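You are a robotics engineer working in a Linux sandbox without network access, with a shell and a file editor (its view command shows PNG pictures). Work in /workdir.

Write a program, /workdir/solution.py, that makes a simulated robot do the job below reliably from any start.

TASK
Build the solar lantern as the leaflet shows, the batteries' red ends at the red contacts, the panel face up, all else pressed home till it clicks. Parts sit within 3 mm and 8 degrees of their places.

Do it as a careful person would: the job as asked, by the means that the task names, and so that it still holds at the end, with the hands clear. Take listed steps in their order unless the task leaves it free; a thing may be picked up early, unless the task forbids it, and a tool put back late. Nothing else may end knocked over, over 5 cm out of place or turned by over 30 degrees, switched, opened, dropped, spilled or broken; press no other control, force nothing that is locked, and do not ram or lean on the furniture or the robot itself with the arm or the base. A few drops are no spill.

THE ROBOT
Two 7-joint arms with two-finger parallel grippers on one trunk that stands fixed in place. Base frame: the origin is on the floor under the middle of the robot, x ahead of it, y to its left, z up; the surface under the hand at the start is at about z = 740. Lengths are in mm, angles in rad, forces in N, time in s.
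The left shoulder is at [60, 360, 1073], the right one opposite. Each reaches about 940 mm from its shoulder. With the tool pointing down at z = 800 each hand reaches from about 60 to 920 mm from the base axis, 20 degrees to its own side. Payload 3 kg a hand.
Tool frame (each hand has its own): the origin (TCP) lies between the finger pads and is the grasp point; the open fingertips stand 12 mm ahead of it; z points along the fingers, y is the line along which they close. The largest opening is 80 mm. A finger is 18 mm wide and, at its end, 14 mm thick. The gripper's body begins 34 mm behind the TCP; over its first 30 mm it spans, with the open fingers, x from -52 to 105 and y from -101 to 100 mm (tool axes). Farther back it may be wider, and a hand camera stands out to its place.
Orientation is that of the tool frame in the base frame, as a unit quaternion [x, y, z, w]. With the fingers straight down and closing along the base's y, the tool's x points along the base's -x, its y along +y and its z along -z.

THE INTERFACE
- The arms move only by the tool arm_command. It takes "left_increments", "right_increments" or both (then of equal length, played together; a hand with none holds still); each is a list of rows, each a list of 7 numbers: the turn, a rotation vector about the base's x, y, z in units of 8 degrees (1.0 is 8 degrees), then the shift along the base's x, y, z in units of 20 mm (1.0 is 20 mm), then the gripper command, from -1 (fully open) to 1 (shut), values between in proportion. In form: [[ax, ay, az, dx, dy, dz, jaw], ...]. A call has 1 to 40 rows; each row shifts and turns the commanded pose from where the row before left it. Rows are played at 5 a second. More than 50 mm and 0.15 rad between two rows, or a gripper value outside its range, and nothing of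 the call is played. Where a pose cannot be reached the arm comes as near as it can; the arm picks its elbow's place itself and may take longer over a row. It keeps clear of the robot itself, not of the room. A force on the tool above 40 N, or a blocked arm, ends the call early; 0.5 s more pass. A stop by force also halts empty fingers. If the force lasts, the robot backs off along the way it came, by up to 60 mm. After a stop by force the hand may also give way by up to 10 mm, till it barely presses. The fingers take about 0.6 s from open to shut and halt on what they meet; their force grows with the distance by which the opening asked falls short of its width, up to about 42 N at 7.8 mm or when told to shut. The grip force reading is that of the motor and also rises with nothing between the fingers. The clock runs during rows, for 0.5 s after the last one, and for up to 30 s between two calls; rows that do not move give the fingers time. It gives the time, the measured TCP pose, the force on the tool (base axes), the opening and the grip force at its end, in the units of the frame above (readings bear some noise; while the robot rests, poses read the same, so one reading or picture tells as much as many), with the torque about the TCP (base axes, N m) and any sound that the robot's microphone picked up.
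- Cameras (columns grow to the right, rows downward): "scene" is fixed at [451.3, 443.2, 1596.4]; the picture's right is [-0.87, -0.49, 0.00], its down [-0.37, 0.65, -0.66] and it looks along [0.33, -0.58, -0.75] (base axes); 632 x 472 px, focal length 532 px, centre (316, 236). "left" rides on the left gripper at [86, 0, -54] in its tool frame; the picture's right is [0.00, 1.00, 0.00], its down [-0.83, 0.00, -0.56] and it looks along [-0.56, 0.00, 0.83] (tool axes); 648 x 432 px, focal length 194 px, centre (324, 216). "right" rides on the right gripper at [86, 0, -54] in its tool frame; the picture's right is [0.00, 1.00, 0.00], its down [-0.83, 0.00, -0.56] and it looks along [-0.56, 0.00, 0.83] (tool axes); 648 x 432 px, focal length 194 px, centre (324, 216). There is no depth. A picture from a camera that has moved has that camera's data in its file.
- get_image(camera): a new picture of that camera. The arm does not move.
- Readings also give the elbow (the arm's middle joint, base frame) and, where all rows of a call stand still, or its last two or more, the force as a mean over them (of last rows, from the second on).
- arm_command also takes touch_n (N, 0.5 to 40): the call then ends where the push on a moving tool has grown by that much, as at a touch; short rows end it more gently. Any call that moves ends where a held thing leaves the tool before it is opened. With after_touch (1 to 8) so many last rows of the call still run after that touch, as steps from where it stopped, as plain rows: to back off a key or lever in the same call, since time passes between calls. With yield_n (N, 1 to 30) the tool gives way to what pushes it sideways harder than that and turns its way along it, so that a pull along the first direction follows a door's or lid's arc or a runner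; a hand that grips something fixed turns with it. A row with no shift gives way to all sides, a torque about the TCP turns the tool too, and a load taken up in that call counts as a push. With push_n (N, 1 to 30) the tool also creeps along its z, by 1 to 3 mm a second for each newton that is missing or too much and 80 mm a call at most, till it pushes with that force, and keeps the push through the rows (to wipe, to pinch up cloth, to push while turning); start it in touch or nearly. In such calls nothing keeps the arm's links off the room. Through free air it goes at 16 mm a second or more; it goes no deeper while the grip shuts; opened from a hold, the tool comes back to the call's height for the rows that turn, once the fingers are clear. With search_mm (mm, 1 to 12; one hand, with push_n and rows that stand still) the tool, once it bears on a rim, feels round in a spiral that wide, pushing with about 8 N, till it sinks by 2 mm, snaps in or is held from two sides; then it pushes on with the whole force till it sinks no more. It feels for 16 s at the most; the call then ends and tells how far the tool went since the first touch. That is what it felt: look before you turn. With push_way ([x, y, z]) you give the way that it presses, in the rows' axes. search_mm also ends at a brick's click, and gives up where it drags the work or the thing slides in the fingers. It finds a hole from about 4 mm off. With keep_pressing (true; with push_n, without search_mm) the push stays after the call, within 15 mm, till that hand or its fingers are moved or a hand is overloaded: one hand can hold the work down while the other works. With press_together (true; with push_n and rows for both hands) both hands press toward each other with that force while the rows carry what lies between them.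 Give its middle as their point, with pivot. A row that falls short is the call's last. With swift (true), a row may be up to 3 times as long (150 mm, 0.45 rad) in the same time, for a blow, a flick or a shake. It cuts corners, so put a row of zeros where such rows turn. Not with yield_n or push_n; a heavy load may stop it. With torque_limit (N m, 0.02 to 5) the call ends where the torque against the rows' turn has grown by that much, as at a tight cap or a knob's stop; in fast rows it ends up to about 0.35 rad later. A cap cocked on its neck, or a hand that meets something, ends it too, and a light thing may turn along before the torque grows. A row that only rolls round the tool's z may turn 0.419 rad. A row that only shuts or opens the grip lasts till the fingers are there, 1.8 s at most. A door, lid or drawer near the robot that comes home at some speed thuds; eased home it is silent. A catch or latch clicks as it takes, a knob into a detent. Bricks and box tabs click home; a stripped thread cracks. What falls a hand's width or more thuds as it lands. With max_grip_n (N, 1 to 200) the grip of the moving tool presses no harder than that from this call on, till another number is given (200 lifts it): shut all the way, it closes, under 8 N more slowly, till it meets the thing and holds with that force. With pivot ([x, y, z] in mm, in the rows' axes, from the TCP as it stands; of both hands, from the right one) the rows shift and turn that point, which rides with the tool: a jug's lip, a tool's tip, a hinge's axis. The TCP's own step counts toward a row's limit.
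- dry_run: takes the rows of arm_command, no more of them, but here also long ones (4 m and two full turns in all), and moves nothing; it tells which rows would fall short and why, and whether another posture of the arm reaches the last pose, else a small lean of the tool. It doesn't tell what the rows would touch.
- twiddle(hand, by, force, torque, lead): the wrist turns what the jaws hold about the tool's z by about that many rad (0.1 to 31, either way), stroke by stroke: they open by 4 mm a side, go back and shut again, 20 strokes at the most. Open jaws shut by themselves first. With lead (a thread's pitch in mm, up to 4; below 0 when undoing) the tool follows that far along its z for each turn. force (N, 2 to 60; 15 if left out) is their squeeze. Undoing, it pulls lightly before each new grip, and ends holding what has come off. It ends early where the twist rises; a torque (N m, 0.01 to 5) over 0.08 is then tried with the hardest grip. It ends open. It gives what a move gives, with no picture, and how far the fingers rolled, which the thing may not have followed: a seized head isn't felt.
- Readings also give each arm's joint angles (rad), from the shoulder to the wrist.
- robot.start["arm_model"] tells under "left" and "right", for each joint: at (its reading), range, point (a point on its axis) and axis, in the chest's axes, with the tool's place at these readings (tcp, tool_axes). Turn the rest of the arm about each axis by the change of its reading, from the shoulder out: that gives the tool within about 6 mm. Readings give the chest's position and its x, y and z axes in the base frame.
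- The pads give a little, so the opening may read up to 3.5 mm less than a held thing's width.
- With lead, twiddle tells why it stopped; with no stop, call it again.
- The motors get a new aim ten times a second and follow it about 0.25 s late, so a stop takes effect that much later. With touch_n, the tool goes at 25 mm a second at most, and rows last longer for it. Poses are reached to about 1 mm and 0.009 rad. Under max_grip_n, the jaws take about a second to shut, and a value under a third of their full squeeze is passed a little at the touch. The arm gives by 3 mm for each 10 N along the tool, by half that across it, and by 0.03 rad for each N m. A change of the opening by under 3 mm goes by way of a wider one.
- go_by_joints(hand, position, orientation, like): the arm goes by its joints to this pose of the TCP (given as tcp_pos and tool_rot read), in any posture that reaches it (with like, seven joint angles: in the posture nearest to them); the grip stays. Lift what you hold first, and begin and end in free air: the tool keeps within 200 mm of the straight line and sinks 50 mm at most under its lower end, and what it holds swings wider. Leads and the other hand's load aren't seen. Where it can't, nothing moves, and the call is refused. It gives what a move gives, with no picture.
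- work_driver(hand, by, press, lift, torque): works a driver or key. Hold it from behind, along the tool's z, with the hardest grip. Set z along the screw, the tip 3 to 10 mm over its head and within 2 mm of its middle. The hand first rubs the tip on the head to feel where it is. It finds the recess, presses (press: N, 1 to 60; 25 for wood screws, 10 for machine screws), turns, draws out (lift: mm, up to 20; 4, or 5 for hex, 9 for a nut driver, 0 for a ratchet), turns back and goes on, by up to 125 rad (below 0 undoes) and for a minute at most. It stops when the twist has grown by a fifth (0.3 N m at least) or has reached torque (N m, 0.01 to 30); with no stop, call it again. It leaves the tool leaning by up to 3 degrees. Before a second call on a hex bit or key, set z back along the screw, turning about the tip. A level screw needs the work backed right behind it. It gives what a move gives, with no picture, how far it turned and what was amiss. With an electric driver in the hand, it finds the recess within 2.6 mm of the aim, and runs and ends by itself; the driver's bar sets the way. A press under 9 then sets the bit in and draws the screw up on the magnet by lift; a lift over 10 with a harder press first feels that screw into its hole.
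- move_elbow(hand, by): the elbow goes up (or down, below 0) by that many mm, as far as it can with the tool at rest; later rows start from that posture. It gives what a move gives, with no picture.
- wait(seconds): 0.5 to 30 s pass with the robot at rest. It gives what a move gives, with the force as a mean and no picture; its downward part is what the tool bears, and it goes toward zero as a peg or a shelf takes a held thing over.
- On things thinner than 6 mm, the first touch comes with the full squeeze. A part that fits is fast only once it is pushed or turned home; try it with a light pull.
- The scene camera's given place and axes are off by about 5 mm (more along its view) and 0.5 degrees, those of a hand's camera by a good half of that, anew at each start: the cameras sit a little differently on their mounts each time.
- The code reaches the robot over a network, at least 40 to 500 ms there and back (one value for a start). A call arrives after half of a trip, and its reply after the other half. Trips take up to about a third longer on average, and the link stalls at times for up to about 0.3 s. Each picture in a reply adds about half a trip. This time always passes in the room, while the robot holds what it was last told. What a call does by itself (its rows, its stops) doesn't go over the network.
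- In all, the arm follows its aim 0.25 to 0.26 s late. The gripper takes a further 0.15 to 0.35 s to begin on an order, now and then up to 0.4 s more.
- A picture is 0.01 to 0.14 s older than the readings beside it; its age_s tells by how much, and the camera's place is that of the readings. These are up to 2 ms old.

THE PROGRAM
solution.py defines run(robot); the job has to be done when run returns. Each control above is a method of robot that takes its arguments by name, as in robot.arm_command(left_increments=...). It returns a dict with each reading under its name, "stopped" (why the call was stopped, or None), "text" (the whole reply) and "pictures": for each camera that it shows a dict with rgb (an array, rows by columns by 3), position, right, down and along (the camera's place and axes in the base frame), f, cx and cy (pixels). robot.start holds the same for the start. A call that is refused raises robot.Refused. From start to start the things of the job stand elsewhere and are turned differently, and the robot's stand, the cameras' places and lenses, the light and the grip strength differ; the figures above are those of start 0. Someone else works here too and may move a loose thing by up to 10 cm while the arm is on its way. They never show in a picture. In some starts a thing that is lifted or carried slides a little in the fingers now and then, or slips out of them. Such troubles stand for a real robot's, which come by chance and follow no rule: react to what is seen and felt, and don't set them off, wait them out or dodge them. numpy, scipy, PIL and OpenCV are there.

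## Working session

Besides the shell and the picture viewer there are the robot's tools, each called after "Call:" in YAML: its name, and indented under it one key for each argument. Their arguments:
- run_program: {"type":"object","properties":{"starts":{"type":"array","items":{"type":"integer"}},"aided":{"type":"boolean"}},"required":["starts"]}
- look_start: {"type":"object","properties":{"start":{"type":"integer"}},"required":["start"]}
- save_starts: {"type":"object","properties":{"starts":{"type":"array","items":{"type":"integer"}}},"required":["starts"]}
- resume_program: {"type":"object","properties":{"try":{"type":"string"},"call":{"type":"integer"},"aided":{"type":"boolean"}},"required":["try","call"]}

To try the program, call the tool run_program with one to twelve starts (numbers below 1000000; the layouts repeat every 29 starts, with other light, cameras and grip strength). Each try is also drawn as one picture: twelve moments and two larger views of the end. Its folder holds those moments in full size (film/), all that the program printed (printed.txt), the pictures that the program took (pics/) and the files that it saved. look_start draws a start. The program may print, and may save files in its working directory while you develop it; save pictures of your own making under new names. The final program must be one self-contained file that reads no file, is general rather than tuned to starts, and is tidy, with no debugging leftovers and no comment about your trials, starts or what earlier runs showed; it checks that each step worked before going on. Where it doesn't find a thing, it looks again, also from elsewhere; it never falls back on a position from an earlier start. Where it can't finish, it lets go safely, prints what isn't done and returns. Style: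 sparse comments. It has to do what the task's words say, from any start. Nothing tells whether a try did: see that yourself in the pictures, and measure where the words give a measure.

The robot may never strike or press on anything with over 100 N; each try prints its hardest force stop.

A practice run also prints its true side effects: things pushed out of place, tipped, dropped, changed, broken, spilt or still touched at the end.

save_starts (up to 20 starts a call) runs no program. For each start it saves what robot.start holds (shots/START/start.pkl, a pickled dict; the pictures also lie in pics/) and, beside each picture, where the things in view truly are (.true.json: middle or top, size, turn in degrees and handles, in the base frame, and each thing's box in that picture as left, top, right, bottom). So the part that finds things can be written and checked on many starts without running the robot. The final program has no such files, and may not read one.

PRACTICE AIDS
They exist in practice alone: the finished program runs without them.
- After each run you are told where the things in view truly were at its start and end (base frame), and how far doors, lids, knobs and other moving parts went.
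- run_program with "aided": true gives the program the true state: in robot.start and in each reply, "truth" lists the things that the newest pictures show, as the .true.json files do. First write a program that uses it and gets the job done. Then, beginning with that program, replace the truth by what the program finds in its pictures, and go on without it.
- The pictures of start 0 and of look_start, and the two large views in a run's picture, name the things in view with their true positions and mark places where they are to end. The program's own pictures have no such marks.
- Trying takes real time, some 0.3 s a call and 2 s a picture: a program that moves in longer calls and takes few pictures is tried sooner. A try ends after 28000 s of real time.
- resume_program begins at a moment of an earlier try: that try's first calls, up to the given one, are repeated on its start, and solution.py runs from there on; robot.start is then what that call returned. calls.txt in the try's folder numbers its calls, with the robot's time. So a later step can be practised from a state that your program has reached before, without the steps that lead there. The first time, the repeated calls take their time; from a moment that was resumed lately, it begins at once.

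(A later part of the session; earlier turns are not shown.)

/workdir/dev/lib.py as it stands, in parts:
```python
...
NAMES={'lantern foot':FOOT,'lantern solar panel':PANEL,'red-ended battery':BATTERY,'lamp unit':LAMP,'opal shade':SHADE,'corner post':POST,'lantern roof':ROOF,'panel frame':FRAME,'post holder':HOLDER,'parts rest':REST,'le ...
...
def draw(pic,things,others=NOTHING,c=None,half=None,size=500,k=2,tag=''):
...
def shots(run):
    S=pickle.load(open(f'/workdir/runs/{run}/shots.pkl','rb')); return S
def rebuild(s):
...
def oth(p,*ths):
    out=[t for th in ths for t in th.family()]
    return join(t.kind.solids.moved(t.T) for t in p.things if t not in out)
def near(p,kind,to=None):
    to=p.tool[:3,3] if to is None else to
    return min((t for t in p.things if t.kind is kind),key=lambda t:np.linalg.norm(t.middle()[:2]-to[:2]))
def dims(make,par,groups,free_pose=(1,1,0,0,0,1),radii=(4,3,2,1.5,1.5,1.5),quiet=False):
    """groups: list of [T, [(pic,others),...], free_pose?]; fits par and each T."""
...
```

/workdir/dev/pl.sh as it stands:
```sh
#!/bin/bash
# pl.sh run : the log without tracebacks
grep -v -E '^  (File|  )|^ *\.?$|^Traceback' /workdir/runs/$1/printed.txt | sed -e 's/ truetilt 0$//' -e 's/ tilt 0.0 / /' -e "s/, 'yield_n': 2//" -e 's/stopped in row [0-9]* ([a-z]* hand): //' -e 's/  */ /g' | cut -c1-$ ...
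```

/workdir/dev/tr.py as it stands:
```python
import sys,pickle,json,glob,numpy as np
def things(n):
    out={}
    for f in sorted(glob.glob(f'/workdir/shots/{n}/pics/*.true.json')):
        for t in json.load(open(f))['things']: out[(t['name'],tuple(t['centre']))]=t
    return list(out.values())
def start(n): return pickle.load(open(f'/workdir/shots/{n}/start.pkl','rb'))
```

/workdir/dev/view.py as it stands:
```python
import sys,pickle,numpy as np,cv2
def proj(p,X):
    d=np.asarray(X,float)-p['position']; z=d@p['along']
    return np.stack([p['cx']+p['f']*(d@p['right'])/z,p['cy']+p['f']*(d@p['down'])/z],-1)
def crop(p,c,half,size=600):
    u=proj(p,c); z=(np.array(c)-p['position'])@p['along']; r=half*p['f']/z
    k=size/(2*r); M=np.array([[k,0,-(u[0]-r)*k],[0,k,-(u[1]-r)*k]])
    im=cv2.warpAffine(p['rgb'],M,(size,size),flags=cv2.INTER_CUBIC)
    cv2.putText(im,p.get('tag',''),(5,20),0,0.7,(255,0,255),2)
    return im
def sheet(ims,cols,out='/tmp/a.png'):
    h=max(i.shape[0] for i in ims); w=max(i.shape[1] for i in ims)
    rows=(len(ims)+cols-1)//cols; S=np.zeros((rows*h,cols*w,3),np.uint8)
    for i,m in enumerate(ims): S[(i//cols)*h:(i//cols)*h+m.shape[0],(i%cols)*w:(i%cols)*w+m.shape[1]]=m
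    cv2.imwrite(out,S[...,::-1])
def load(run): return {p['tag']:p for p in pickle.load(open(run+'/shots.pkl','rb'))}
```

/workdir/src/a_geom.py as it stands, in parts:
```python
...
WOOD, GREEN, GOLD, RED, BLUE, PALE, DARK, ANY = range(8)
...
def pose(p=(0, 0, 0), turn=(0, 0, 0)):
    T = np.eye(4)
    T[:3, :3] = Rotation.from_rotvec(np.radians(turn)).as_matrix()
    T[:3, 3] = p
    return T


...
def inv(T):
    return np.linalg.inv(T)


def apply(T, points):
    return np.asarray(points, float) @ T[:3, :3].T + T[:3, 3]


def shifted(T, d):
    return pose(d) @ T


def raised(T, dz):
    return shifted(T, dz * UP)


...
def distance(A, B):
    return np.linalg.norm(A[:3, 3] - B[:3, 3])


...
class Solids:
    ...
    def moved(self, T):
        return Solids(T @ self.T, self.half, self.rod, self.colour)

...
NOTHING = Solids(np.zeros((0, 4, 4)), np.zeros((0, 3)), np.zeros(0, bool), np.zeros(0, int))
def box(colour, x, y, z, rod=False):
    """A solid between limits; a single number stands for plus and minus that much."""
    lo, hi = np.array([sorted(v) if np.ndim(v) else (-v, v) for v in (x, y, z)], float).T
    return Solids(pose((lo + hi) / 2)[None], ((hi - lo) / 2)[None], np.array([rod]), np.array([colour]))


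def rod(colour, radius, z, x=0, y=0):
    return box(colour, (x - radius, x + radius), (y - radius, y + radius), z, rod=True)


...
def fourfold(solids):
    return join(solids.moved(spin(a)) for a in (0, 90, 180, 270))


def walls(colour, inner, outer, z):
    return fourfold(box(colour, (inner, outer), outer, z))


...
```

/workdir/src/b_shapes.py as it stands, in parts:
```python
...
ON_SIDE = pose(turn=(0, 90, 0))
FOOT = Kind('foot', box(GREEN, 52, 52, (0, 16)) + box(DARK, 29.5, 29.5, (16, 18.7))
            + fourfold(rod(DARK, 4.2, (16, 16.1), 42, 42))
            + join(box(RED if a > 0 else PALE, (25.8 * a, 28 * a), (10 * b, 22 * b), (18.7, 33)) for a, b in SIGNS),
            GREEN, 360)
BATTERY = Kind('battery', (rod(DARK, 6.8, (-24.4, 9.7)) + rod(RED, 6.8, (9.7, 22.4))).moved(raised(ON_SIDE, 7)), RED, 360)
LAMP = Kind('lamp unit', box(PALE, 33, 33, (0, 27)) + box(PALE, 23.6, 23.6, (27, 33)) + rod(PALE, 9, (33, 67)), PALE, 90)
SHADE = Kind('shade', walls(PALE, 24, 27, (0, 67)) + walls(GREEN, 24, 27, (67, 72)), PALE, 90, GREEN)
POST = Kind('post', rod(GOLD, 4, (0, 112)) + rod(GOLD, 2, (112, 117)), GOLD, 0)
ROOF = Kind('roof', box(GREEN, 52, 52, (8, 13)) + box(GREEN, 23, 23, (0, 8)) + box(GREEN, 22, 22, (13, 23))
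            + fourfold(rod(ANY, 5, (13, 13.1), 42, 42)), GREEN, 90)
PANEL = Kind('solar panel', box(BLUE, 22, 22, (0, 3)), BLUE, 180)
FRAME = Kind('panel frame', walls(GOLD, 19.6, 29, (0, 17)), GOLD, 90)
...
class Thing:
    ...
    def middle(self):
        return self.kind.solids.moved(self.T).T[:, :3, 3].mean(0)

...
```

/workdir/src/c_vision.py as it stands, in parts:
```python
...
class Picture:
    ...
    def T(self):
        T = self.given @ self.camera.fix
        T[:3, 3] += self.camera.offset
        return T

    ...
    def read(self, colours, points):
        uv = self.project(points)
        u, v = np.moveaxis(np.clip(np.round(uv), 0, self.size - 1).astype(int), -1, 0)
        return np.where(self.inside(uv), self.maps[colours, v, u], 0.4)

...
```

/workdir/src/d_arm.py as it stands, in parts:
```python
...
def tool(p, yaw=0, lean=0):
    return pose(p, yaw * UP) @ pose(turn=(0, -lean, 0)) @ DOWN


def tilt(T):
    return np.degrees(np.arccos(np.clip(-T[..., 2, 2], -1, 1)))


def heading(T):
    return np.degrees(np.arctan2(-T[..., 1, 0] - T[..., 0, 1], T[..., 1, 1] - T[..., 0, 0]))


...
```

View /workdir/runs/012_start18/film.png

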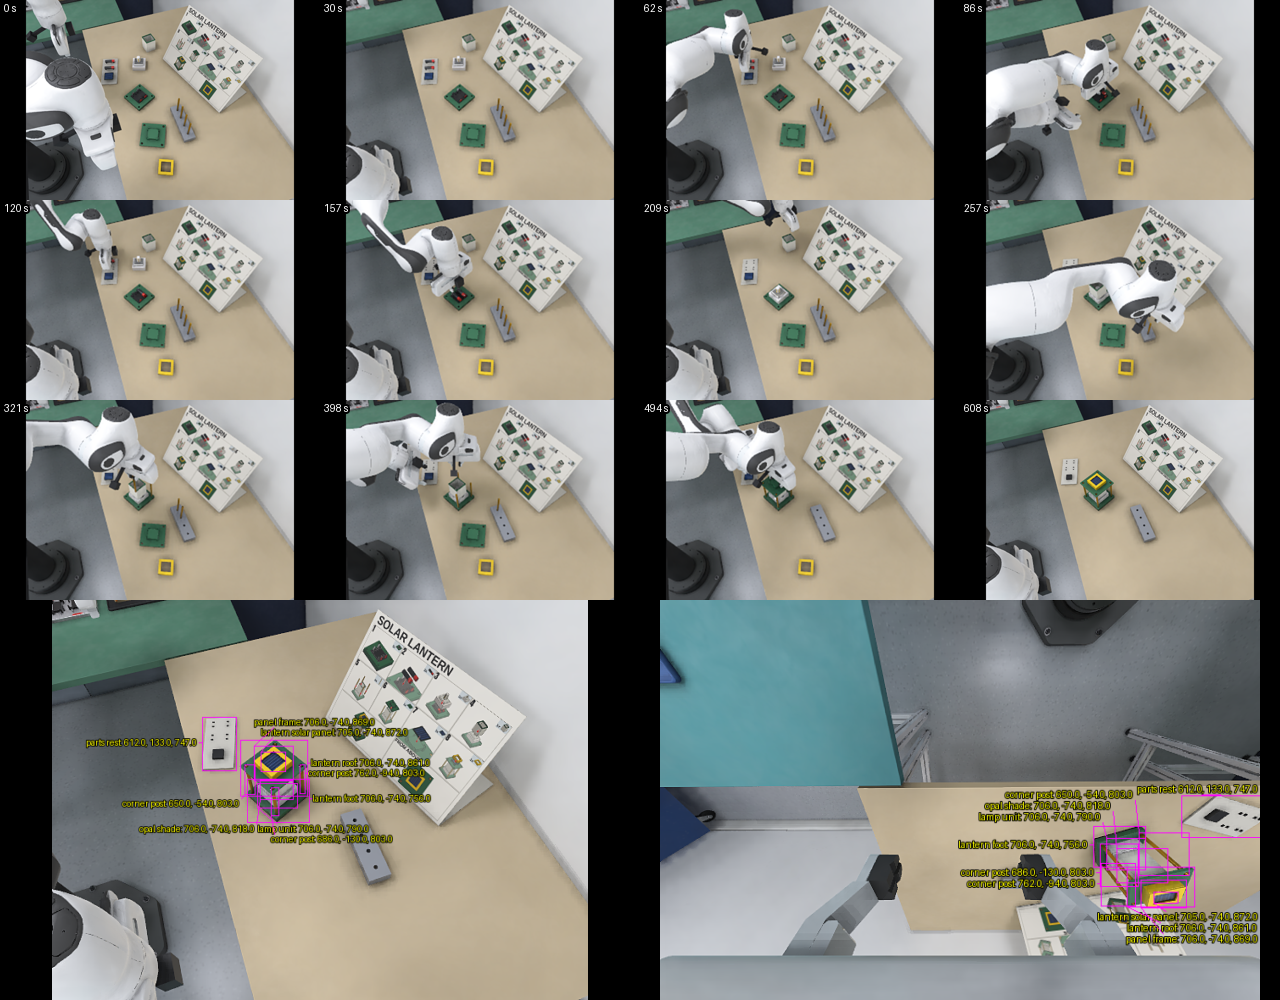

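```bash
cd /workdir; dev/pl.sh 012_start2 190 | grep -v -E "push_n': 1\}|touch_n': 4" | cut -d']' -f2- | cut -c1-175 > /tmp/o2; grep -E "held|#" /tmp/o2 | head -9; echo ...; grep -n "PLAN solar" /tmp/o2; tail -42 /tmp/o2 | head -20; echo ======; dev/pl.sh 012_start1 190 | grep -v -E "push_n': 1\}|touch_n': 4" | cut -d']' -f2- | cut -c1-185 | grep -E "PLAN|held|#|TROUB|watch|hunt"
```

```text
 held 0.71 w 12.5 slid [ 1.6 -0.4 -1.3] [-0. 0.4 0.1] battery at [ 723.6 -109.9 803.2] yaw -87.9 tilt 0.4 ERR [ 0.6 -0.9 1.2] yaw 0.1
 held 0.75 w 12.5 slid [ 3.9 -0.3 -2.4] [-0. 1.6 0. ] battery at [ 723.7 -110.5 787.2] yaw -87.9 tilt 1.0 ERR [ 0.7 -3.5 3.2] yaw 0.1 truetilt 1
 #45 r {'touch_n': 3} at [722.8, -102.8, 787.9] F [0.1, -0.1, 0.7] w 12.5 touch; 
 #46 r {'push_n': 12} at [723.8, -102.7, 786.2] F [-0.7, -1.3, 11.8] w 12.5 
 #47 r {'push_n': 22} at [723.5, -103.0, 783.8] F [-0.9, -1.6, 21.2] w 12.5 
 held 0.77 w 12.6 slid [ 5. -0.4 -2.5] [ 0. -6. -0.] battery at [ 722.6 -107.3 785.7] yaw -87.7 tilt 7.7 ERR [ 0.6 -3.3 2.7] yaw 0.3 truetilt 10
 #54 r {'touch_n': 3} at [723.6, -102.1, 787.3] F [0.6, -0.1, 0.2] w 12.6 touch; 
 #55 r {'push_n': 12} at [724.5, -101.6, 786.6] F [0.4, -1.8, 10.3] w 12.6 
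 #56 r {'push_n': 22} at [723.9, -102.0, 784.8] F [-3.9, -2.3, 22.7] w 12.5 
...
135: PLAN solar panel right last=True cost 1.9 lean 0 to [ 705.1 -106.4 871. ] call 318
 #280 r {'push_n': 12} at [662.8, -66.1, 847.8] F [-2.8, 0.3, 12.3] w 6.8 snap 
 pic 87 sure 0.88 foot at [ 705.1 -106.3 756.5] yaw -87.4 ERR [ 0.1 -0.3 0.5] yaw 0.6
 PLAN roof right last=True cost 2.5 lean 0 to [ 705.1 -106.2 848. ] call 287
 pic 88 sure 0.98 roof at [ 630.1 -264. 753.5] yaw 24.5 ERR [ 0.1 0. -0.5] yaw 0.5
 pic 89 sure 0.97 roof at [ 630. -263.7 753.5] yaw 24.5 ERR [ 0. 0.3 -0.5] yaw 0.5
 pic 90 sure 0.89 foot at [ 705.3 -106.6 756.5] yaw -87.4 ERR [ 0.3 -0.6 0.5] yaw 0.6
 watch [(array([703.7, 43.7, 865.1]), -90, 40)] worker 3
 pic 92 foot 0.85 at [ 705.2 -106.6 756.5] yaw -87.5 ERR [ 0.2 -0.6 0.5] yaw 0.5
 held 0.84 w 43.4 slid [ 0. -0.2 -0.1] [-0.1 0.2 -0.3] roof at [ 705.3 -107.3 894.3] yaw 2.9 tilt 0.3 ERR [ 0.3 -0.3 0.3] yaw -0.1
 pic 94 foot 0.87 at [ 705.3 -106.5 756.5] yaw -87.3 ERR [ 0.3 -0.5 0.5] yaw 0.7
 held 0.88 w 43.4 slid [-0.3 -0.5 -0.6] [-0. 0.1 -0.2] roof at [ 705.5 -106.9 877.6] yaw 2.3 tilt 0.4 ERR [0.5 0.1 0.6] yaw 0.3
 #309 r {'touch_n': 3} at [705.0, -105.5, 878.3] F [-1.1, -0.9, -0.8] w 43.4 touch; 
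 #310 r {'push_n': 20} at [704.9, -105.8, 874.1] F [-0.2, -1.7, 20.2] w 43.4 snap, pop, snap 
 pic 96 sure 0.93 foot at [ 705.1 -106.5 756.5] yaw -87.4 ERR [ 0.1 -0.5 0.5] yaw 0.6
 PLAN solar panel right last=True cost 1.9 lean 0 to [ 705.1 -106.4 871. ] call 318
 pic 97 sure 0.94 parts rest at [672.8 114.2 747.5] yaw -80.7 ERR [0.8 0.2 0.5] yaw -0.7
 pic 98 sure 0.96 parts rest at [672.3 114.3 747.5] yaw -80.3 ERR [0.3 0.3 0.5] yaw -0.3
 pic 99 sure 0.95 foot at [ 705.1 -106.6 756.5] yaw -87.3 ERR [ 0.1 -0.6 0.5] yaw 0.7
 watch [(array([706.5, 42.7, 893.4]), -89, 40)] worker 2
 pic 101 foot 0.91 at [ 705.1 -106.5 756.5] yaw -87.5 ERR [ 0.1 -0.5 0.5] yaw 0.5
======
 PLAN battery left last=False cost 10.2 lean 0 to [ 585.9 -145.7 739.8] call 24
 watch [(array([ 395.3, -150. , 865.2]), 0, 20)] worker -101
 held 0.75 w 12.7 slid [ 1. -0. -2.3] [0. 0.3 0. ] battery at [ 586.2 -144.8 798.9] yaw -101.3 tilt 0.3 ERR [0.2 0.2 1.9] yaw -0.3 truetilt 1
 #41 l {'touch_n': 2.5} at [585.7, -146.3, 756.1] F [0.3, 0.1, -0.2] w 12.7 touch; t
 PLAN battery right last=True cost 4.6 lean 5 to [ 810.3 -121.1 760. ] call 45
 hunt 0.88 battery at [ 686.9 -148.1 746.8] yaw -103.7 ERR [ 1.9 -0.1 -0.2] yaw 0.3 truetilt 164
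 PLAN battery right last=True cost 4.8 lean 5 to [ 810.3 -121.1 760. ] call 50
 watch [(array([ 568.8, -125.5, 863.2]), 0, 20)] worker 79
 held 0.82 w 12.8 slid [ 2.2 0.2 -1. ] [ 0. 0.8 -0. ] battery at [ 809.5 -124. 804. ] yaw -101.0 tilt 1.1 ERR [-0.5 -2. 2. ] yaw -0.0 truetilt 169
 held 0.81 w 12.8 slid [ 2.3 0.2 -1. ] [ 0. 0.8 -0. ] battery at [ 810.3 -120.1 785.9] yaw -101.1 tilt 0.4 ERR [-0.7 -2.1 1.9] yaw -0.1 truetilt 169
 #72 r {'touch_n': 3} at [810.6, -117.0, 788.5] F [-0.8, -0.1, 0.1] w 12.8 touch; 
 #73 r {'push_n': 12} at [811.2, -117.6, 783.7] F [-0.8, -2.2, 11.6] w 13.0 
 #74 r {'push_n': 22} at [809.8, -117.9, 773.1] F [-1.9, -0.6, 17.5] w 12.9 
 PLAN battery right last=True cost 6.9 lean 5 to [ 778.3 -113.8 760. ] call 81
 watch [(array([ 589.2, -116.7, 864.4]), 0, 40)] worker 79
 held 0.73 w 13.0 slid [ 2.7 -0.3 -0.9] [ 0. 0.4 -0.1] battery at [ 778.8 -115.4 803.7] yaw -100.8 tilt 0.3 ERR [-0.2 -0.4 0.7] yaw 0.2 truetilt 3
 held 0.72 w 13.0 slid [ 2.9 0. -1. ] [-0. 0.3 -0.1] battery at [ 777.8 -114.2 785.5] yaw -100.8 tilt 0.3 ERR [-0.2 -0.2 0.5] yaw 0.2 truetilt 3
 #104 r {'touch_n': 3} at [778.9, -110.5, 786.0] F [0.1, -0.7, -1.0] w 13.0 touch; 
 #105 r {'push_n': 12} at [779.9, -110.6, 775.1] F [-0.1, -1.0, 9.5] w 13.0 snap 
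 PLAN lamp unit left last=True cost 15.2 lean 30 to [ 794.5 -116.8 756. ] call 112
 watch [(array([ 699.2, -279.4, 864. ]), 60, 20)] worker -41
 held 0.76 w 17.4 slid [ 0.6 0.4 -0.3] [ 0.3 -1.4 0. ] lamp unit at [ 794.5 -115.1 830. ] yaw -10.9 tilt 1.0 ERR [0.5 0.9 0. ] yaw 0.1
 held 0.80 w 17.4 slid [0.4 0.8 0.1] [ 0.3 -1.2 -0.1] lamp unit at [ 794.9 -115.3 813.1] yaw -10.5 tilt 0.5 ERR [-0.1 0.7 0.1] yaw 0.5 truetilt 1
 #133 l {'touch_n': 3} at [794.5, -116.6, 816.6] F [1.0, -0.2, 1.1] w 17.4 touch; 
 #134 l {'push_n': 15} at [794.8, -116.2, 815.3] F [0.1, 0.2, 14.7] w 17.4 snap 
 PLAN shade left last=False cost 8.9 lean 5 to [585. -30. 740.] call 141
 watch [(array([ 421.6, -124.3, 865.4]), 30, 40)] worker -56
 held 0.63 w 53.8 slid [ 0.2 0.2 -1.1] [-0.2 0.1 -0.3] shade at [585.4 -28.6 827. ] yaw 34.4 ERR [ 0.4 -0.6 1. ] yaw 0.4
 #158 l {'touch_n': 2.5} at [585.0, -30.5, 797.7] F [0.3, 0.9, 0.0] w 53.8 touch; t
 PLAN shade right last=True cost 2.5 lean 0 to [ 794.2 -116. 782.5] call 162
 watch [(array([796.7, 73.3, 894.1]), -90, 20)] worker -11
 held 0.77 w 53.6 slid [-0.5 -0.1 -0. ] [-0.3 -0.1 0.1] shade at [ 795.2 -117. 848.8] yaw -11.4 tilt 0.2 ERR [ 0.2 0. -0.2] yaw -0.4
 held 0.76 w 53.6 slid [-0.8 -0.1 0.1] [-0.3 -0.1 0.1] shade at [ 795.2 -117.2 830.7] yaw -11.4 tilt 0.2 ERR [ 0.2 -0.2 -0.3] yaw -0.4
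 #183 r {'touch_n': 3} at [794.5, -116.4, 840.1] F [1.3, -0.8, -2.3] w 53.6 snap touch; 
 #184 r {'push_n': 15} at [794.5, -116.3, 839.9] F [0.6, -1.2, 15.2] w 53.6 pop 
 PLAN post right last=True cost 3.1 lean 5 to [ 826.9 -165.8 744.5] call 192
 watch [] worker -11
 held 0.89 w 6.4 slid [ 5.4 0.1 10.3] [-0.4 -5.9 0. ] post at [ 827.8 -165.4 826.6] yaw 123.5 tilt 5.6 ERR [ 0.8 -0.4 6.6] yaw 0.0 truetilt 1
 held 0.90 w 6.4 slid [-1.2 -0. 16.3] [-0.6 -5.4 0. ] post at [ 834.1 -166.5 815.6] yaw 123.6 tilt 0.5 ERR [ 6.1 -1.5 0.6] yaw 0.0 truetilt 5
 #216 r {'touch_n': 3} at [826.5, -165.0, 876.7] F [-0.7, -1.3, 0.2] w 6.4 touch; 
 #217 r {'push_n': 12} at [827.8, -164.7, 876.4] F [0.4, 0.1, 10.2] w 6.4 
 #218 r {'push_n': 22} at [827.9, -164.9, 870.2] F [0.5, 0.3, 16.9] w 7.0 
 held 0.92 w 7.0 slid [-0.3 -0.1 7.3] [-0.4 -7.8 0. ] post at [ 828.6 -165.8 829.2] yaw 123.8 tilt 2.4 ERR [ 4.6 -0.8 3.2] yaw 0.0 truetilt 3
 #224 r {'touch_n': 3} at [827.9, -165.4, 870.2] F [-0.1, 0.0, 0.3] w 7.0 touch; 
 #225 r {'push_n': 12} at [829.1, -164.9, 869.7] F [0.6, -0.4, 10.7] w 7.0 
 #226 r {'push_n': 22} at [829.8, -164.8, 861.5] F [2.1, -0.4, 18.2] w 7.6 
 held 0.90 w 7.6 slid [-7.1 -0.6 4.9] [-0.2 -4.7 0. ] post at [ 831.1 -167. 824.2] yaw 123.5 tilt 2.8 ERR [10.1 -2. -1.8] yaw 0.0 truetilt 7
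 #232 r {'touch_n': 3} at [820.9, -164.1, 862.4] F [0.2, -0.5, 1.0] w 7.6 touch; 
 #233 r {'push_n': 12} at [821.7, -163.9, 861.6] F [0.8, -0.5, 12.1] w 7.6 
 #234 r {'push_n': 22} at [823.0, -164.1, 859.4] F [0.4, 0.4, 20.2] w 7.6 
 held 0.90 w 7.6 slid [-12.2 -0.4 3.1] [-0.2 7.1 0. ] post at [ 823.1 -164. 823.6] yaw 122.9 tilt 11.8 ERR [ 8.1 -2. -1.4] yaw 0.0 truetilt 5
 #241 r {'touch_n': 3} at [813.4, -163.4, 868.1] F [0.9, 0.1, 0.4] w 7.6 touch; 
 #242 r {'push_n': 12} at [815.2, -162.5, 866.2] F [1.6, 0.5, 11.8] w 7.6 
 #243 r {'push_n': 22} at [815.4, -162.7, 865.2] F [0.3, -0.9, 20.9] w 7.6 
 held 0.91 w 7.6 slid [-11.6 -0.3 4.3] [-0.2 6. 0. ] post at [ 828. -165.3 820.8] yaw 123.6 tilt 1.3 ERR [ 8. -1.3 -1.2] yaw 0.0 truetilt 7
 #250 r {'touch_n': 3} at [815.0, -162.5, 867.5] F [3.2, -0.4, 3.7] w 7.6 touch; 
 #251 r {'push_n': 12} at [815.3, -162.5, 866.6] F [0.4, -0.3, 10.7] w 7.6 
 #252 r {'push_n': 22} at [815.9, -162.8, 864.9] F [0.6, -0.6, 21.3] w 7.6 
 held 0.92 w 7.6 slid [-10.9 -0.4 4.2] [-0.1 5.8 0. ] post at [ 825.9 -166.9 820.8] yaw 123.0 tilt 0.4 ERR [ 7.9 -1.9 -2.2] yaw -0.0 truetilt 5
 #259 r {'touch_n': 3} at [814.6, -165.7, 867.2] F [0.4, -0.2, 2.8] w 7.6 touch; 
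 #260 r {'push_n': 12} at [814.7, -165.1, 866.6] F [0.4, 0.0, 12.2] w 7.6 
 #261 r {'push_n': 22} at [815.4, -164.1, 864.9] F [-0.8, 2.0, 22.6] w 7.6 
 TROUBLE in insert the post does not go in
```

```bash
cd /workdir; tail -22 /tmp/o2 | grep -v foot | head -12; grep -E "dry" runs/012_start*/printed.txt | cut -c1-260 | sed -e 's/runs.012_//' -e 's/printed.txt//' -e 's/would fall short//' | head -20; python3 - <<'E'
import json,glob
for f in glob.glob('/workdir/shots/0/pics/*scene*.true.json'):
    d=json.load(open(f))
    for t in (d if isinstance(d,list) else d['things']): print(t['name'],t.get('size'),end='; ')
E
```

```text
 held 0.72 w 42.8 slid [-9.1 0.7 4.3] [ 0.2 -0.6 -0.2] solar panel at [ 715.8 -105.9 893.3] yaw -87.5 tilt 0.4 ERR [ 9.8 1.1 -4.7] yaw 0.5 truetilt 1
 held 0.75 w 42.8 slid [-3.5 -0.2 0.2] [ 0.4 1.8 -0.3] solar panel at [ 698.2 -107. 887.6] yaw -87.4 tilt 2.6 ERR [ 3.2 -0. -0.4] yaw 0.6 truetilt 1
 #344 r {'touch_n': 3} at [699.3, -107.1, 886.3] F [0.0, 0.3, -0.5] w 42.8 touch; 
 held 0.78 w 42.8 slid [-3.7 -0.2 -0.3] [ 0.5 1.8 -0.4] solar panel at [ 705.5 -106.6 882. ] yaw -87.3 tilt 0.2 ERR [ 3.5 -0.6 -0. ] yaw 0.7 truetilt 2
 #350 r {'touch_n': 3} at [701.6, -106.0, 886.2] F [0.8, -0.9, 0.6] w 42.8 touch; 
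 held 0.78 w 42.8 slid [-3.5 -0.2 0.1] [ 0.5 1.9 -0.4] solar panel at [ 705.3 -106.4 882.2] yaw -87.3 tilt 0.2 ERR [ 3.3 -0.4 0.2] yaw 0.7 truetilt 2
 #356 r {'touch_n': 3} at [702.0, -106.0, 886.1] F [-0.5, -0.5, 0.6] w 42.8 touch; 
 held 0.76 w 42.8 slid [-3.1 -0.1 -0.7] [ 0.5 2.1 -0.4] solar panel at [ 704.4 -107.3 882.2] yaw -87.8 tilt 0.4 ERR [ 2.4 -0.3 0.2] yaw 0.2 truetilt 2
 #362 r {'touch_n': 3} at [701.2, -106.2, 886.3] F [-0.5, 0.0, 0.7] w 42.8 touch; 
 held 0.77 w 42.8 slid [-3.4 -0.3 0.3] [ 0.6 1.9 -0.4] solar panel at [ 705.7 -107. 882.2] yaw -87.3 tilt 0.4 ERR [ 3.7 -0. -0.8] yaw 0.7 truetilt 2
 #368 r {'touch_n': 3} at [701.3, -106.0, 886.3] F [-0.1, -0.3, 0.4] w 42.8 touch; 
 held 0.77 w 42.8 slid [-3.5 -0.1 0. ] [ 0.6 1.8 -0.4] solar panel at [ 705.1 -106.1 882.5] yaw -87.3 tilt 0.3 ERR [ 3.1 -0.1 -0.5] yaw 0.7 truetilt 2
start1/:[126|179] dry left hand : row 7 (row 7: the arm would meet the other arm; short by 23.0 mm and 0.017 rad; no clear posture reaches the last pose from here; it does with the tool turned by [-0.244, 0
start1/:[181|257] dry left hand : row 7 (row 7: the arm would meet the other arm; short by 29.0 mm and 0.017 rad; no clear posture reaches the last pose from here; it does with the tool turned by [-0.244, 0
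start1/:[362|503] dry left hand : row 6, 7 (row 6: the arm would meet the other arm; short by 33.0 mm and 0.017 rad; no clear posture reaches the last pose from here; it does with the tool turned by [-0.436
start1/:[362|504] dry left hand : row 6, 7, 8 (row 6: the arm would meet the other arm; short by 18.0 mm and 0.017 rad; no clear posture reaches the last pose from here)
start1/:[362|505] dry left hand : row 6, 7 (row 6: the arm would meet the other arm; short by 39.0 mm and 0.035 rad; no clear posture reaches the last pose from here)
start1/:[362|506] dry left hand : row 5, 6, 7 (row 5: the arm would meet the other arm; short by 21.0 mm and 0.017 rad; no clear posture reaches the last pose from here)
start1/:[362|507] dry left hand : row 8 (row 8: the arm would meet the other arm; short by 40.0 mm and 0.052 rad; no clear posture reaches the last pose from here; it does with the tool turned by [-0.192, 0
start1/:[362|507] dry left hand : row 8 (row 8: the arm would meet the other arm; short by 72.0 mm and 0.105 rad; no clear posture reaches the last pose from here; it does with the tool turned by [-0.192, 0
start18/:[75|107] dry left hand : row 5, 6, 7 (row 5: the arm would meet the other arm; short by 26.0 mm and 0.035 rad; no clear posture reaches the last pose from here; it does with the tool turned by [0.1
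start2/:[83|116] dry left hand : row 7 (row 7: the arm would meet the other arm; short by 6.0 mm and 0.0 rad; another posture of the arm reaches the last pose)
lantern foot [104.0, 104.0, 33.0]; lantern solar panel [44.0, 44.0, 3.0]; red-ended battery [50.0, 14.0, 14.0]; red-ended battery [50.0, 14.0, 14.0]; lamp unit [66.0, 66.0, 68.0]; opal shade [54.0, 54.0, 72.0]; corner post [8.0, 8.0, 118.0]; corner post [8.0, 8.0, 118.0]; corner post [8.0, 8.0, 118.0]; corner post [8.0, 8.0, 118.0]; lantern roof [104.0, 104.0, 27.0]; panel frame [58.0, 58.0, 17.0]; parts rest [170.0, 80.0, 15.0]; post holder [170.0, 50.0, 25.0]; 
```

```bash
cd /workdir; cat > /tmp/t4.py <<'E'
exec(open('/workdir/dev/lib.py').read())
ims=[]
for run,idx in (('012_start2',(13,14,15,16)),('012_start18',(22,23,51,52))):
    S=shots(run)
    for i in idx:
        p=rebuild(S[i]); h=p.held
        c=h.middle() if h.kind is BATTERY else h.T[:3,3]+(0,0,10)
        ims.append(draw(p,[],oth(p,h),c,36,400,tag=p.tag))
sheet(ims,4)
E
OMP_NUM_THREADS=1 python3 /tmp/t4.py
```

```text
(no output)
```

View /tmp/a.png

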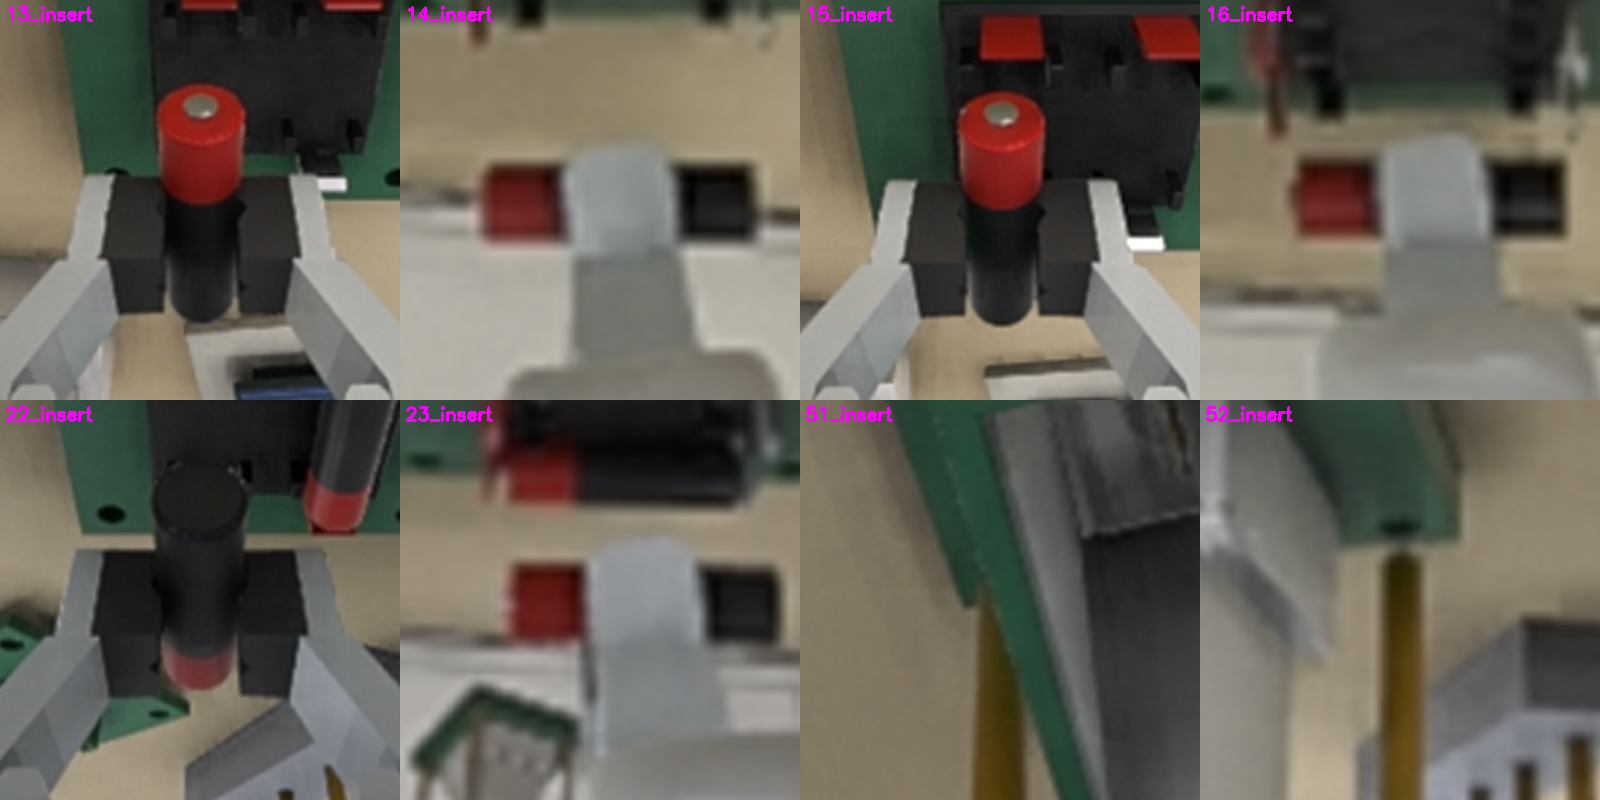

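```bash
cd /workdir; cat > /tmp/t4.py <<'E'
exec(open('/workdir/dev/lib.py').read())
ims=[]
for run,idx in (('012_start2',(100,101,104,105)),('012_start18',(96,97,105,106))):
    S=shots(run)
    for i in idx:
        p=rebuild(S[i]); h=p.held
        c=h.middle()
        ims.append(draw(p,[h] if i in (104,105) else [],oth(p,h),c,42,400,tag=p.tag)[::-1,::-1].copy())
sheet(ims,4)
S=shots('012_start1')
for s in S[-9:-4]:
    p=rebuild(s); h=p.held
    if h: 
        t=min((t for t in s['truth'] if NAMES[t['name']] is h.kind),key=lambda t:np.linalg.norm(h.middle()-t['centre']))
        print(p.tag,p.tool[:3,3],round(heading(p.tool)),round(tilt(p.tool),1),apply(inv(p.tool),t['centre']),t['tilt'])
E
OMP_NUM_THREADS=1 python3 /tmp/t4.py
```

```text
60_carry [ 828.1 -166.9  973.1] -11 4.7 [ 5.28  0.61 60.87] 1
61_insert [ 827.8 -166.   881.6] -11 4.7 [ 6.03  0.57 61.32] 1
62_insert [ 833.1 -166.6  876.4] -11 0.6 [ 4.72  0.75 61.45] 5
63_insert [ 826.5 -165.2  880.9] -11 0.6 [ 2.1   0.19 54.92] 3
```

View /tmp/a.png

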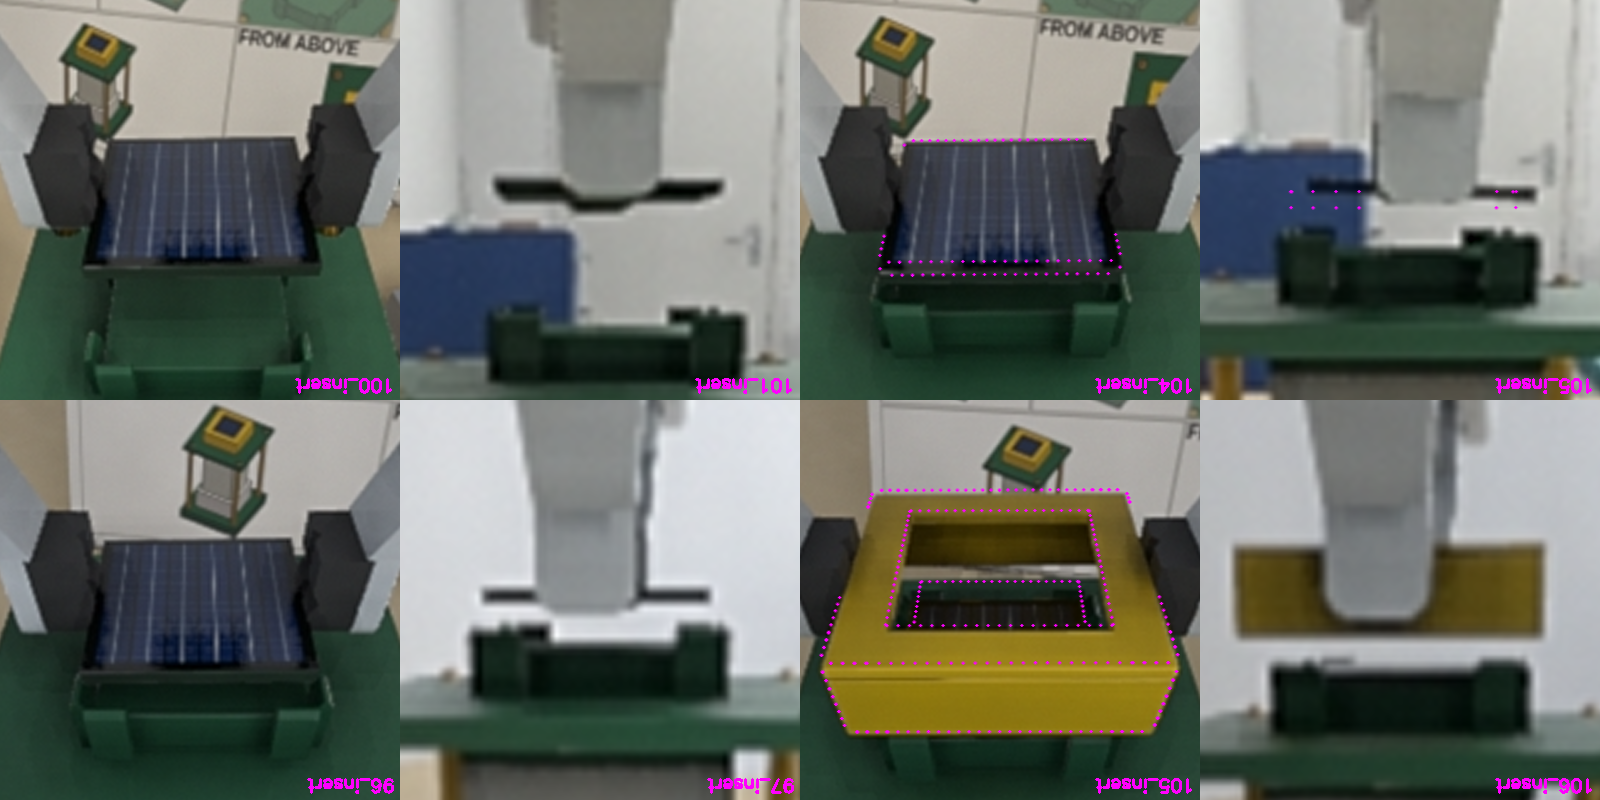

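```bash
cd /workdir; cat > /tmp/t4.py <<'E'
exec(open('/workdir/dev/lib.py').read())
ims=[]
for run in ('012_start18','012_start1','012_start2'):
    S=shots(run)
    idx=[i for i,s in enumerate(S) if 'confirm' in s['tag']][:4]
    for i in idx:
        p=rebuild(S[i]); f=near(p,FOOT)
        ft=[t for t in p.truth if NAMES[t['name']] is FOOT][0]; F=pose((*ft['centre'][:2],740),(0,0,ft['yaw']))
        print(run,p.tag,[(apply(inv(F),t['centre']).round(1),t['tilt'],t['yaw']-ft['yaw']) for t in p.truth if NAMES[t['name']] is BATTERY and np.linalg.norm(np.array(t['centre'])-ft['centre'])<60])
        if run!='012_start2': ims.append(draw(p,[],NOTHING,f.T[:3,3]+(0,0,25),42,380,tag=p.tag)[::-1,::-1].copy())
sheet(ims,4)
E
OMP_NUM_THREADS=1 python3 /tmp/t4.py; grep -E "#" /tmp/o2 | sed -n '7,22p'
```

```text
012_start18 17_confirm [(array([-0.6, 14.8, 28. ]), 7, 0.0)]
012_start18 18_confirm [(array([-0.6, 14.8, 28. ]), 7, 0.0)]
012_start18 26_confirm [(array([  0.6, -14.8,  27. ]), 1, 0.0), (array([ 0.7, 15.2, 28. ]), 2, 0.0)]
012_start18 27_confirm [(array([  0.6, -14.8,  27. ]), 1, 0.0), (array([ 0.7, 15.2, 28. ]), 2, 0.0)]
012_start1 24_confirm [(array([ 0.1, 15.3, 29. ]), 168, 0.0)]
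012_start1 25_confirm [(array([ 0.1, 15.3, 29. ]), 168, 0.0)]
012_start1 33_confirm [(array([ 0.1, 15.3, 29. ]), 168, 0.0), (array([  0.7, -14.1,  27. ]), 12, 0.0)]
012_start1 34_confirm [(array([ 0.1, 15.3, 29. ]), 168, 0.0), (array([  0.7, -14.1,  27. ]), 12, 0.0)]
012_start2 21_confirm [(array([-0.2, 15. , 27. ]), 6, -1.0)]
012_start2 22_confirm [(array([-0.2, 15. , 27. ]), 6, -1.0)]
012_start2 30_confirm [(array([  0.2, -15. ,  27. ]), 0, 0.0), (array([-0.2, 15. , 28. ]), 8, -1.0)]
012_start2 31_confirm [(array([  0.2, -15. ,  27. ]), 0, 0.0), (array([-0.2, 15. , 28. ]), 8, -1.0)]
 #63 r {'touch_n': 3} at [721.7, -101.6, 781.4] F [-2.3, -3.0, 0.8] w 12.4 touch; 
 #64 r {'push_n': 12} at [721.5, -101.7, 776.1] F [1.1, -0.9, 8.4] w 12.4 snap 
 #93 l {'touch_n': 3} at [691.2, -107.3, 784.1] F [0.7, 0.4, 0.6] w 12.7 touch; t
 #94 l {'push_n': 12} at [691.5, -107.4, 774.8] F [-0.9, 1.7, 11.0] w 12.7 snap 
 #123 l {'touch_n': 3} at [707.4, -106.5, 812.1] F [1.8, -0.4, -1.1] w 17.3 snap touch; 
 #124 l {'push_n': 15} at [707.1, -106.2, 811.8] F [-0.5, -0.4, 14.2] w 17.3 
 #153 l {'touch_n': 3} at [706.1, -105.9, 840.6] F [-0.2, -0.1, 1.0] w 53.7 touch; t
 #154 l {'push_n': 15} at [706.7, -106.3, 839.4] F [-3.6, 3.4, 14.3] w 53.7 snap, pop 
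 #182 r {'touch_n': 3} at [750.6, -146.0, 858.1] F [0.7, -0.2, -0.2] w 7.2 touch; 
 #183 r {'push_n': 12} at [750.8, -145.7, 847.4] F [-2.1, -1.9, 11.1] w 7.2 snap 
 #211 r {'touch_n': 3} at [665.1, -148.2, 859.2] F [0.2, 1.4, 0.4] w 7.0 touch; 
 #212 r {'push_n': 12} at [666.5, -148.0, 858.9] F [0.5, 0.2, 11.0] w 7.0 
 #213 r {'push_n': 22} at [667.8, -147.3, 858.7] F [0.3, -1.0, 20.5] w 7.0 
 #220 r {'touch_n': 3} at [666.5, -149.1, 857.6] F [-0.8, -0.8, 0.9] w 7.0 touch; 
 #221 r {'push_n': 12} at [666.3, -149.7, 847.4] F [0.6, -0.3, 11.5] w 7.0 snap 
 #250 r {'touch_n': 3} at [744.7, -64.8, 859.7] F [-0.2, 0.5, -0.9] w 7.1 touch; 
```

View /tmp/a.png

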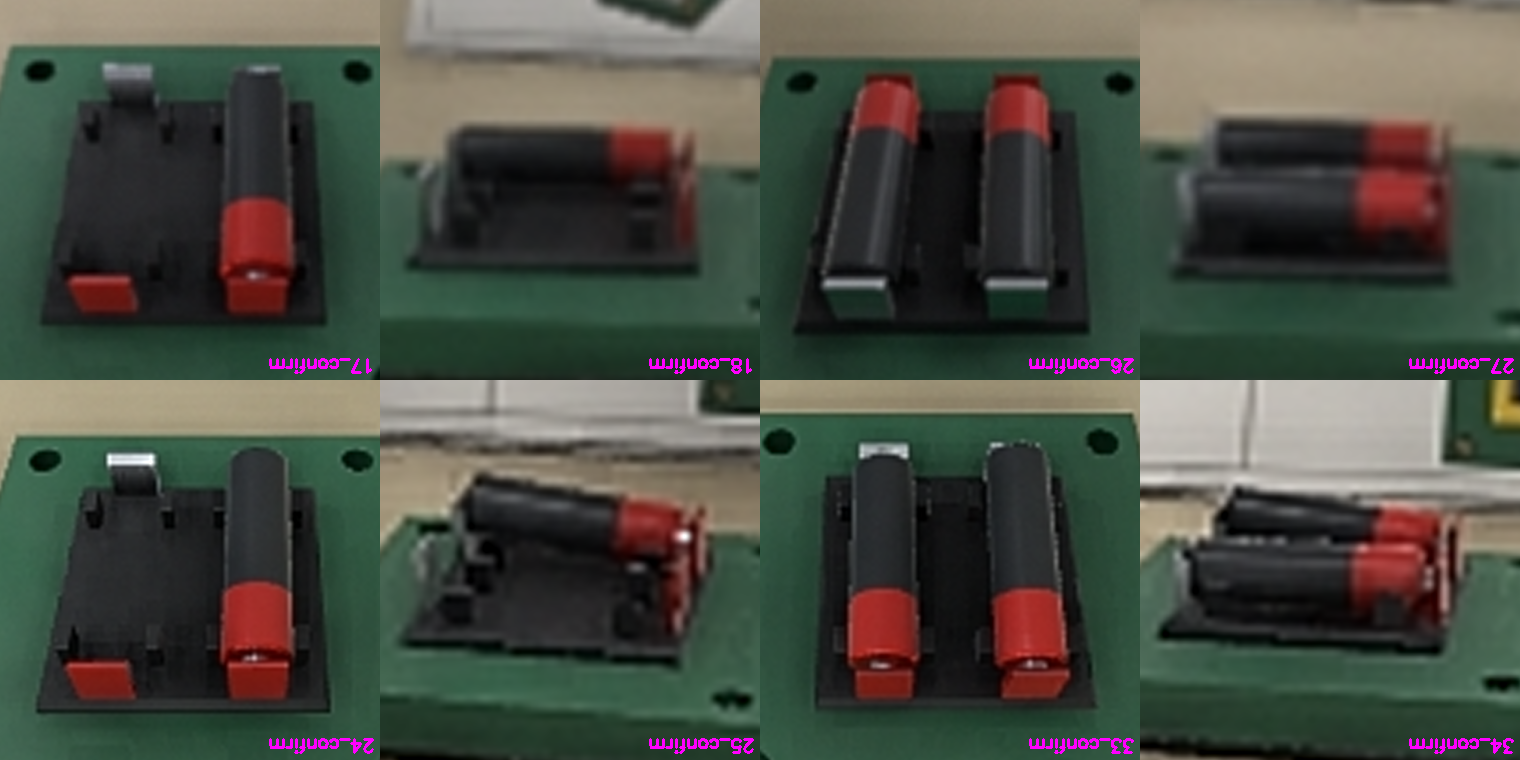

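```bash
cd /workdir; cat > /tmp/t5.py <<'E'
exec(open('/workdir/dev/lib.py').read())
P={r:[rebuild(s) for s in shots(r)] for r in ('012_start18','012_start2','012_start1')}
def truth_pose(p,th,mid):
    c=apply(th.T,(0,0,mid)); t=min((t for t in p.truth if NAMES[t['name']] is th.kind),key=lambda t:np.linalg.norm(c-t['centre']))
    return t,shifted(th.T,t['centre']-c)
def held(kind,mid,free):
    G=[]
    for r,L in P.items():
        for a,b in zip(L,L[1:]):
            if a.held and a.held.kind is kind and 'insert' in a.tag and 'insert' in b.tag and distance(a.tool,b.tool)>60 and np.abs(apply(inv(a.tool),a.held.middle())[1])<3 and np.linalg.norm(a.held.middle()-a.tool[:3,3])<70:
                t,T=truth_pose(a,a.held,mid)
                if t['tilt']>3 and kind is not BATTERY: continue
                G.append([T,[(q,oth(q,q.held)) for q in (a,b)],free])
    return G
G=held(BATTERY,7,(0,0,0,0,1,1)); print(len(G))
dims(lambda d:(rod(DARK,d['r'],(d['x0'],d['x1']))+rod(RED,d['r2'],(d['x1'],d['x2']))).moved(raised(ON_SIDE,7)),dict(r=6.9,r2=6.9,x0=-25,x1=10,x2=23),G,quiet=True)
G=held(POST,59,(0,0,0,0,0,0)); print(len(G))
dims(lambda d:rod(GOLD,d['r'],(d['a'],d['b']))+rod(GOLD,2,(d['b'],d['c']))+rod(GOLD,2,(d['d'],d['a'])),dict(r=4,a=3,b=114,c=117.5,d=0.5),G,quiet=True)
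G=held(PANEL,1.5,(1,1,1,1,1,1)); print(len(G))
dims(lambda d:box(DARK,d['h'],d['h'],(0,d['t']))+box(BLUE,d['b'],d['b'],(d['t'],d['t']+.1)),dict(h=22,t=3,b=20.5),G,quiet=True)
G=held(FRAME,8.5,(1,1,1,1,1,1)); print(len(G))
dims(lambda d:walls(GOLD,26,d['o'],(0,d['l']))+walls(GOLD,d['i'],d['o'],(d['l'],d['h'])),dict(o=29,i=19.6,l=14.5,h=17),G,quiet=True)
G=held(SHADE,36,(1,1,1,1,1,1)); print(len(G))
dims(lambda d:walls(PALE,d['i'],d['o'],(0,d['g']))+walls(GREEN,d['i2'],d['o2'],(d['g'],d['h'])),dict(o=27,i=24,o2=27,i2=24,g=67,h=72),G,quiet=True)
G=held(LAMP,34,(1,1,1,1,1,1)); print(len(G))
dims(lambda d:box(PALE,d['a'],d['a'],(0,d['h1']))+box(PALE,d['b'],d['b'],(d['h1'],d['h2']))+rod(PALE,d['r'],(d['h2'],d['h3'])),dict(a=33,h1=27,b=23.6,h2=33,r=9,h3=67.5),G,quiet=True)
G=held(ROOF,13.5,(1,1,1,1,1,1)); print(len(G))
dims(lambda d:box(GREEN,d['a'],d['a'],(d['z0'],d['z1']))+box(GREEN,d['b'],d['b'],(0,d['z0']))+box(GREEN,d['c'],d['c'],(d['z1'],d['z2']))+fourfold(box(GREEN,(d['g0'],d['g1']),(22.5,d['g1']),(d['z1'],d['z3']))+box(GREEN,(22.5,d['g1']),(d['g0'],d['g1']),(d['z1'],d['z3']))),dict(a=52,z0=8,z1=13,b=23,c=22,z2=23,g0=14,g1=25,z3=27),G,quiet=True)
ims=[]
L=P['012_start18']
for i,c,h in ((87,None,62),(88,None,62),(33,None,45),(34,None,45),(42,None,50),(43,None,50),(98,'f',40),(99,'f',75)):
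    p=L[i]; th=p.held or near(p,FOOT)
    ims.append(draw(p,[th],oth(p,th),th.middle() if c is None else th.T[:3,3]+(0,0,130 if h==40 else 70),h,400,tag=p.tag)[::-1,::-1].copy())
sheet(ims,4)
E
OMP_NUM_THREADS=1 python3 /tmp/t5.py
```

```text
14
med 0.29 794 r=7.11±0.02 r2=7.19±0.01 x0=-24.10±0.06 x1=9.51±0.05 x2=22.74±0.03
17
med 0.39 1435 r=3.85±0.01 a=1.87±0.10 b=113.81±0.04 c=118.58±0.04 d=0.99±0.57
9
med 0.19 1611 h=21.36±0.02 t=2.79±0.03 b=21.33±0.02
2
med 0.25 791 o=28.67±0.03 i=19.31±0.03 l=14.09±0.05 h=16.01±0.04
6
med 0.23 2883 o=27.12±0.01 i=24.65±0.03 o2=27.18±0.02 i2=24.81±0.02 g=66.05±0.05 h=72.06±0.05
6
med 0.28 2219 a=33.26±0.02 h1=26.36±0.04 b=23.97±0.02 h2=32.96±0.05 r=9.95±0.06 h3=67.24±0.06
4
med 0.24 1581 a=50.94±0.03 z0=6.40±0.07 z1=12.43±0.07 b=21.55±0.12 c=21.98±0.03 z2=22.06±0.07 g0=14.58±0.02 g1=24.41±0.02 z3=26.40±0.07
```

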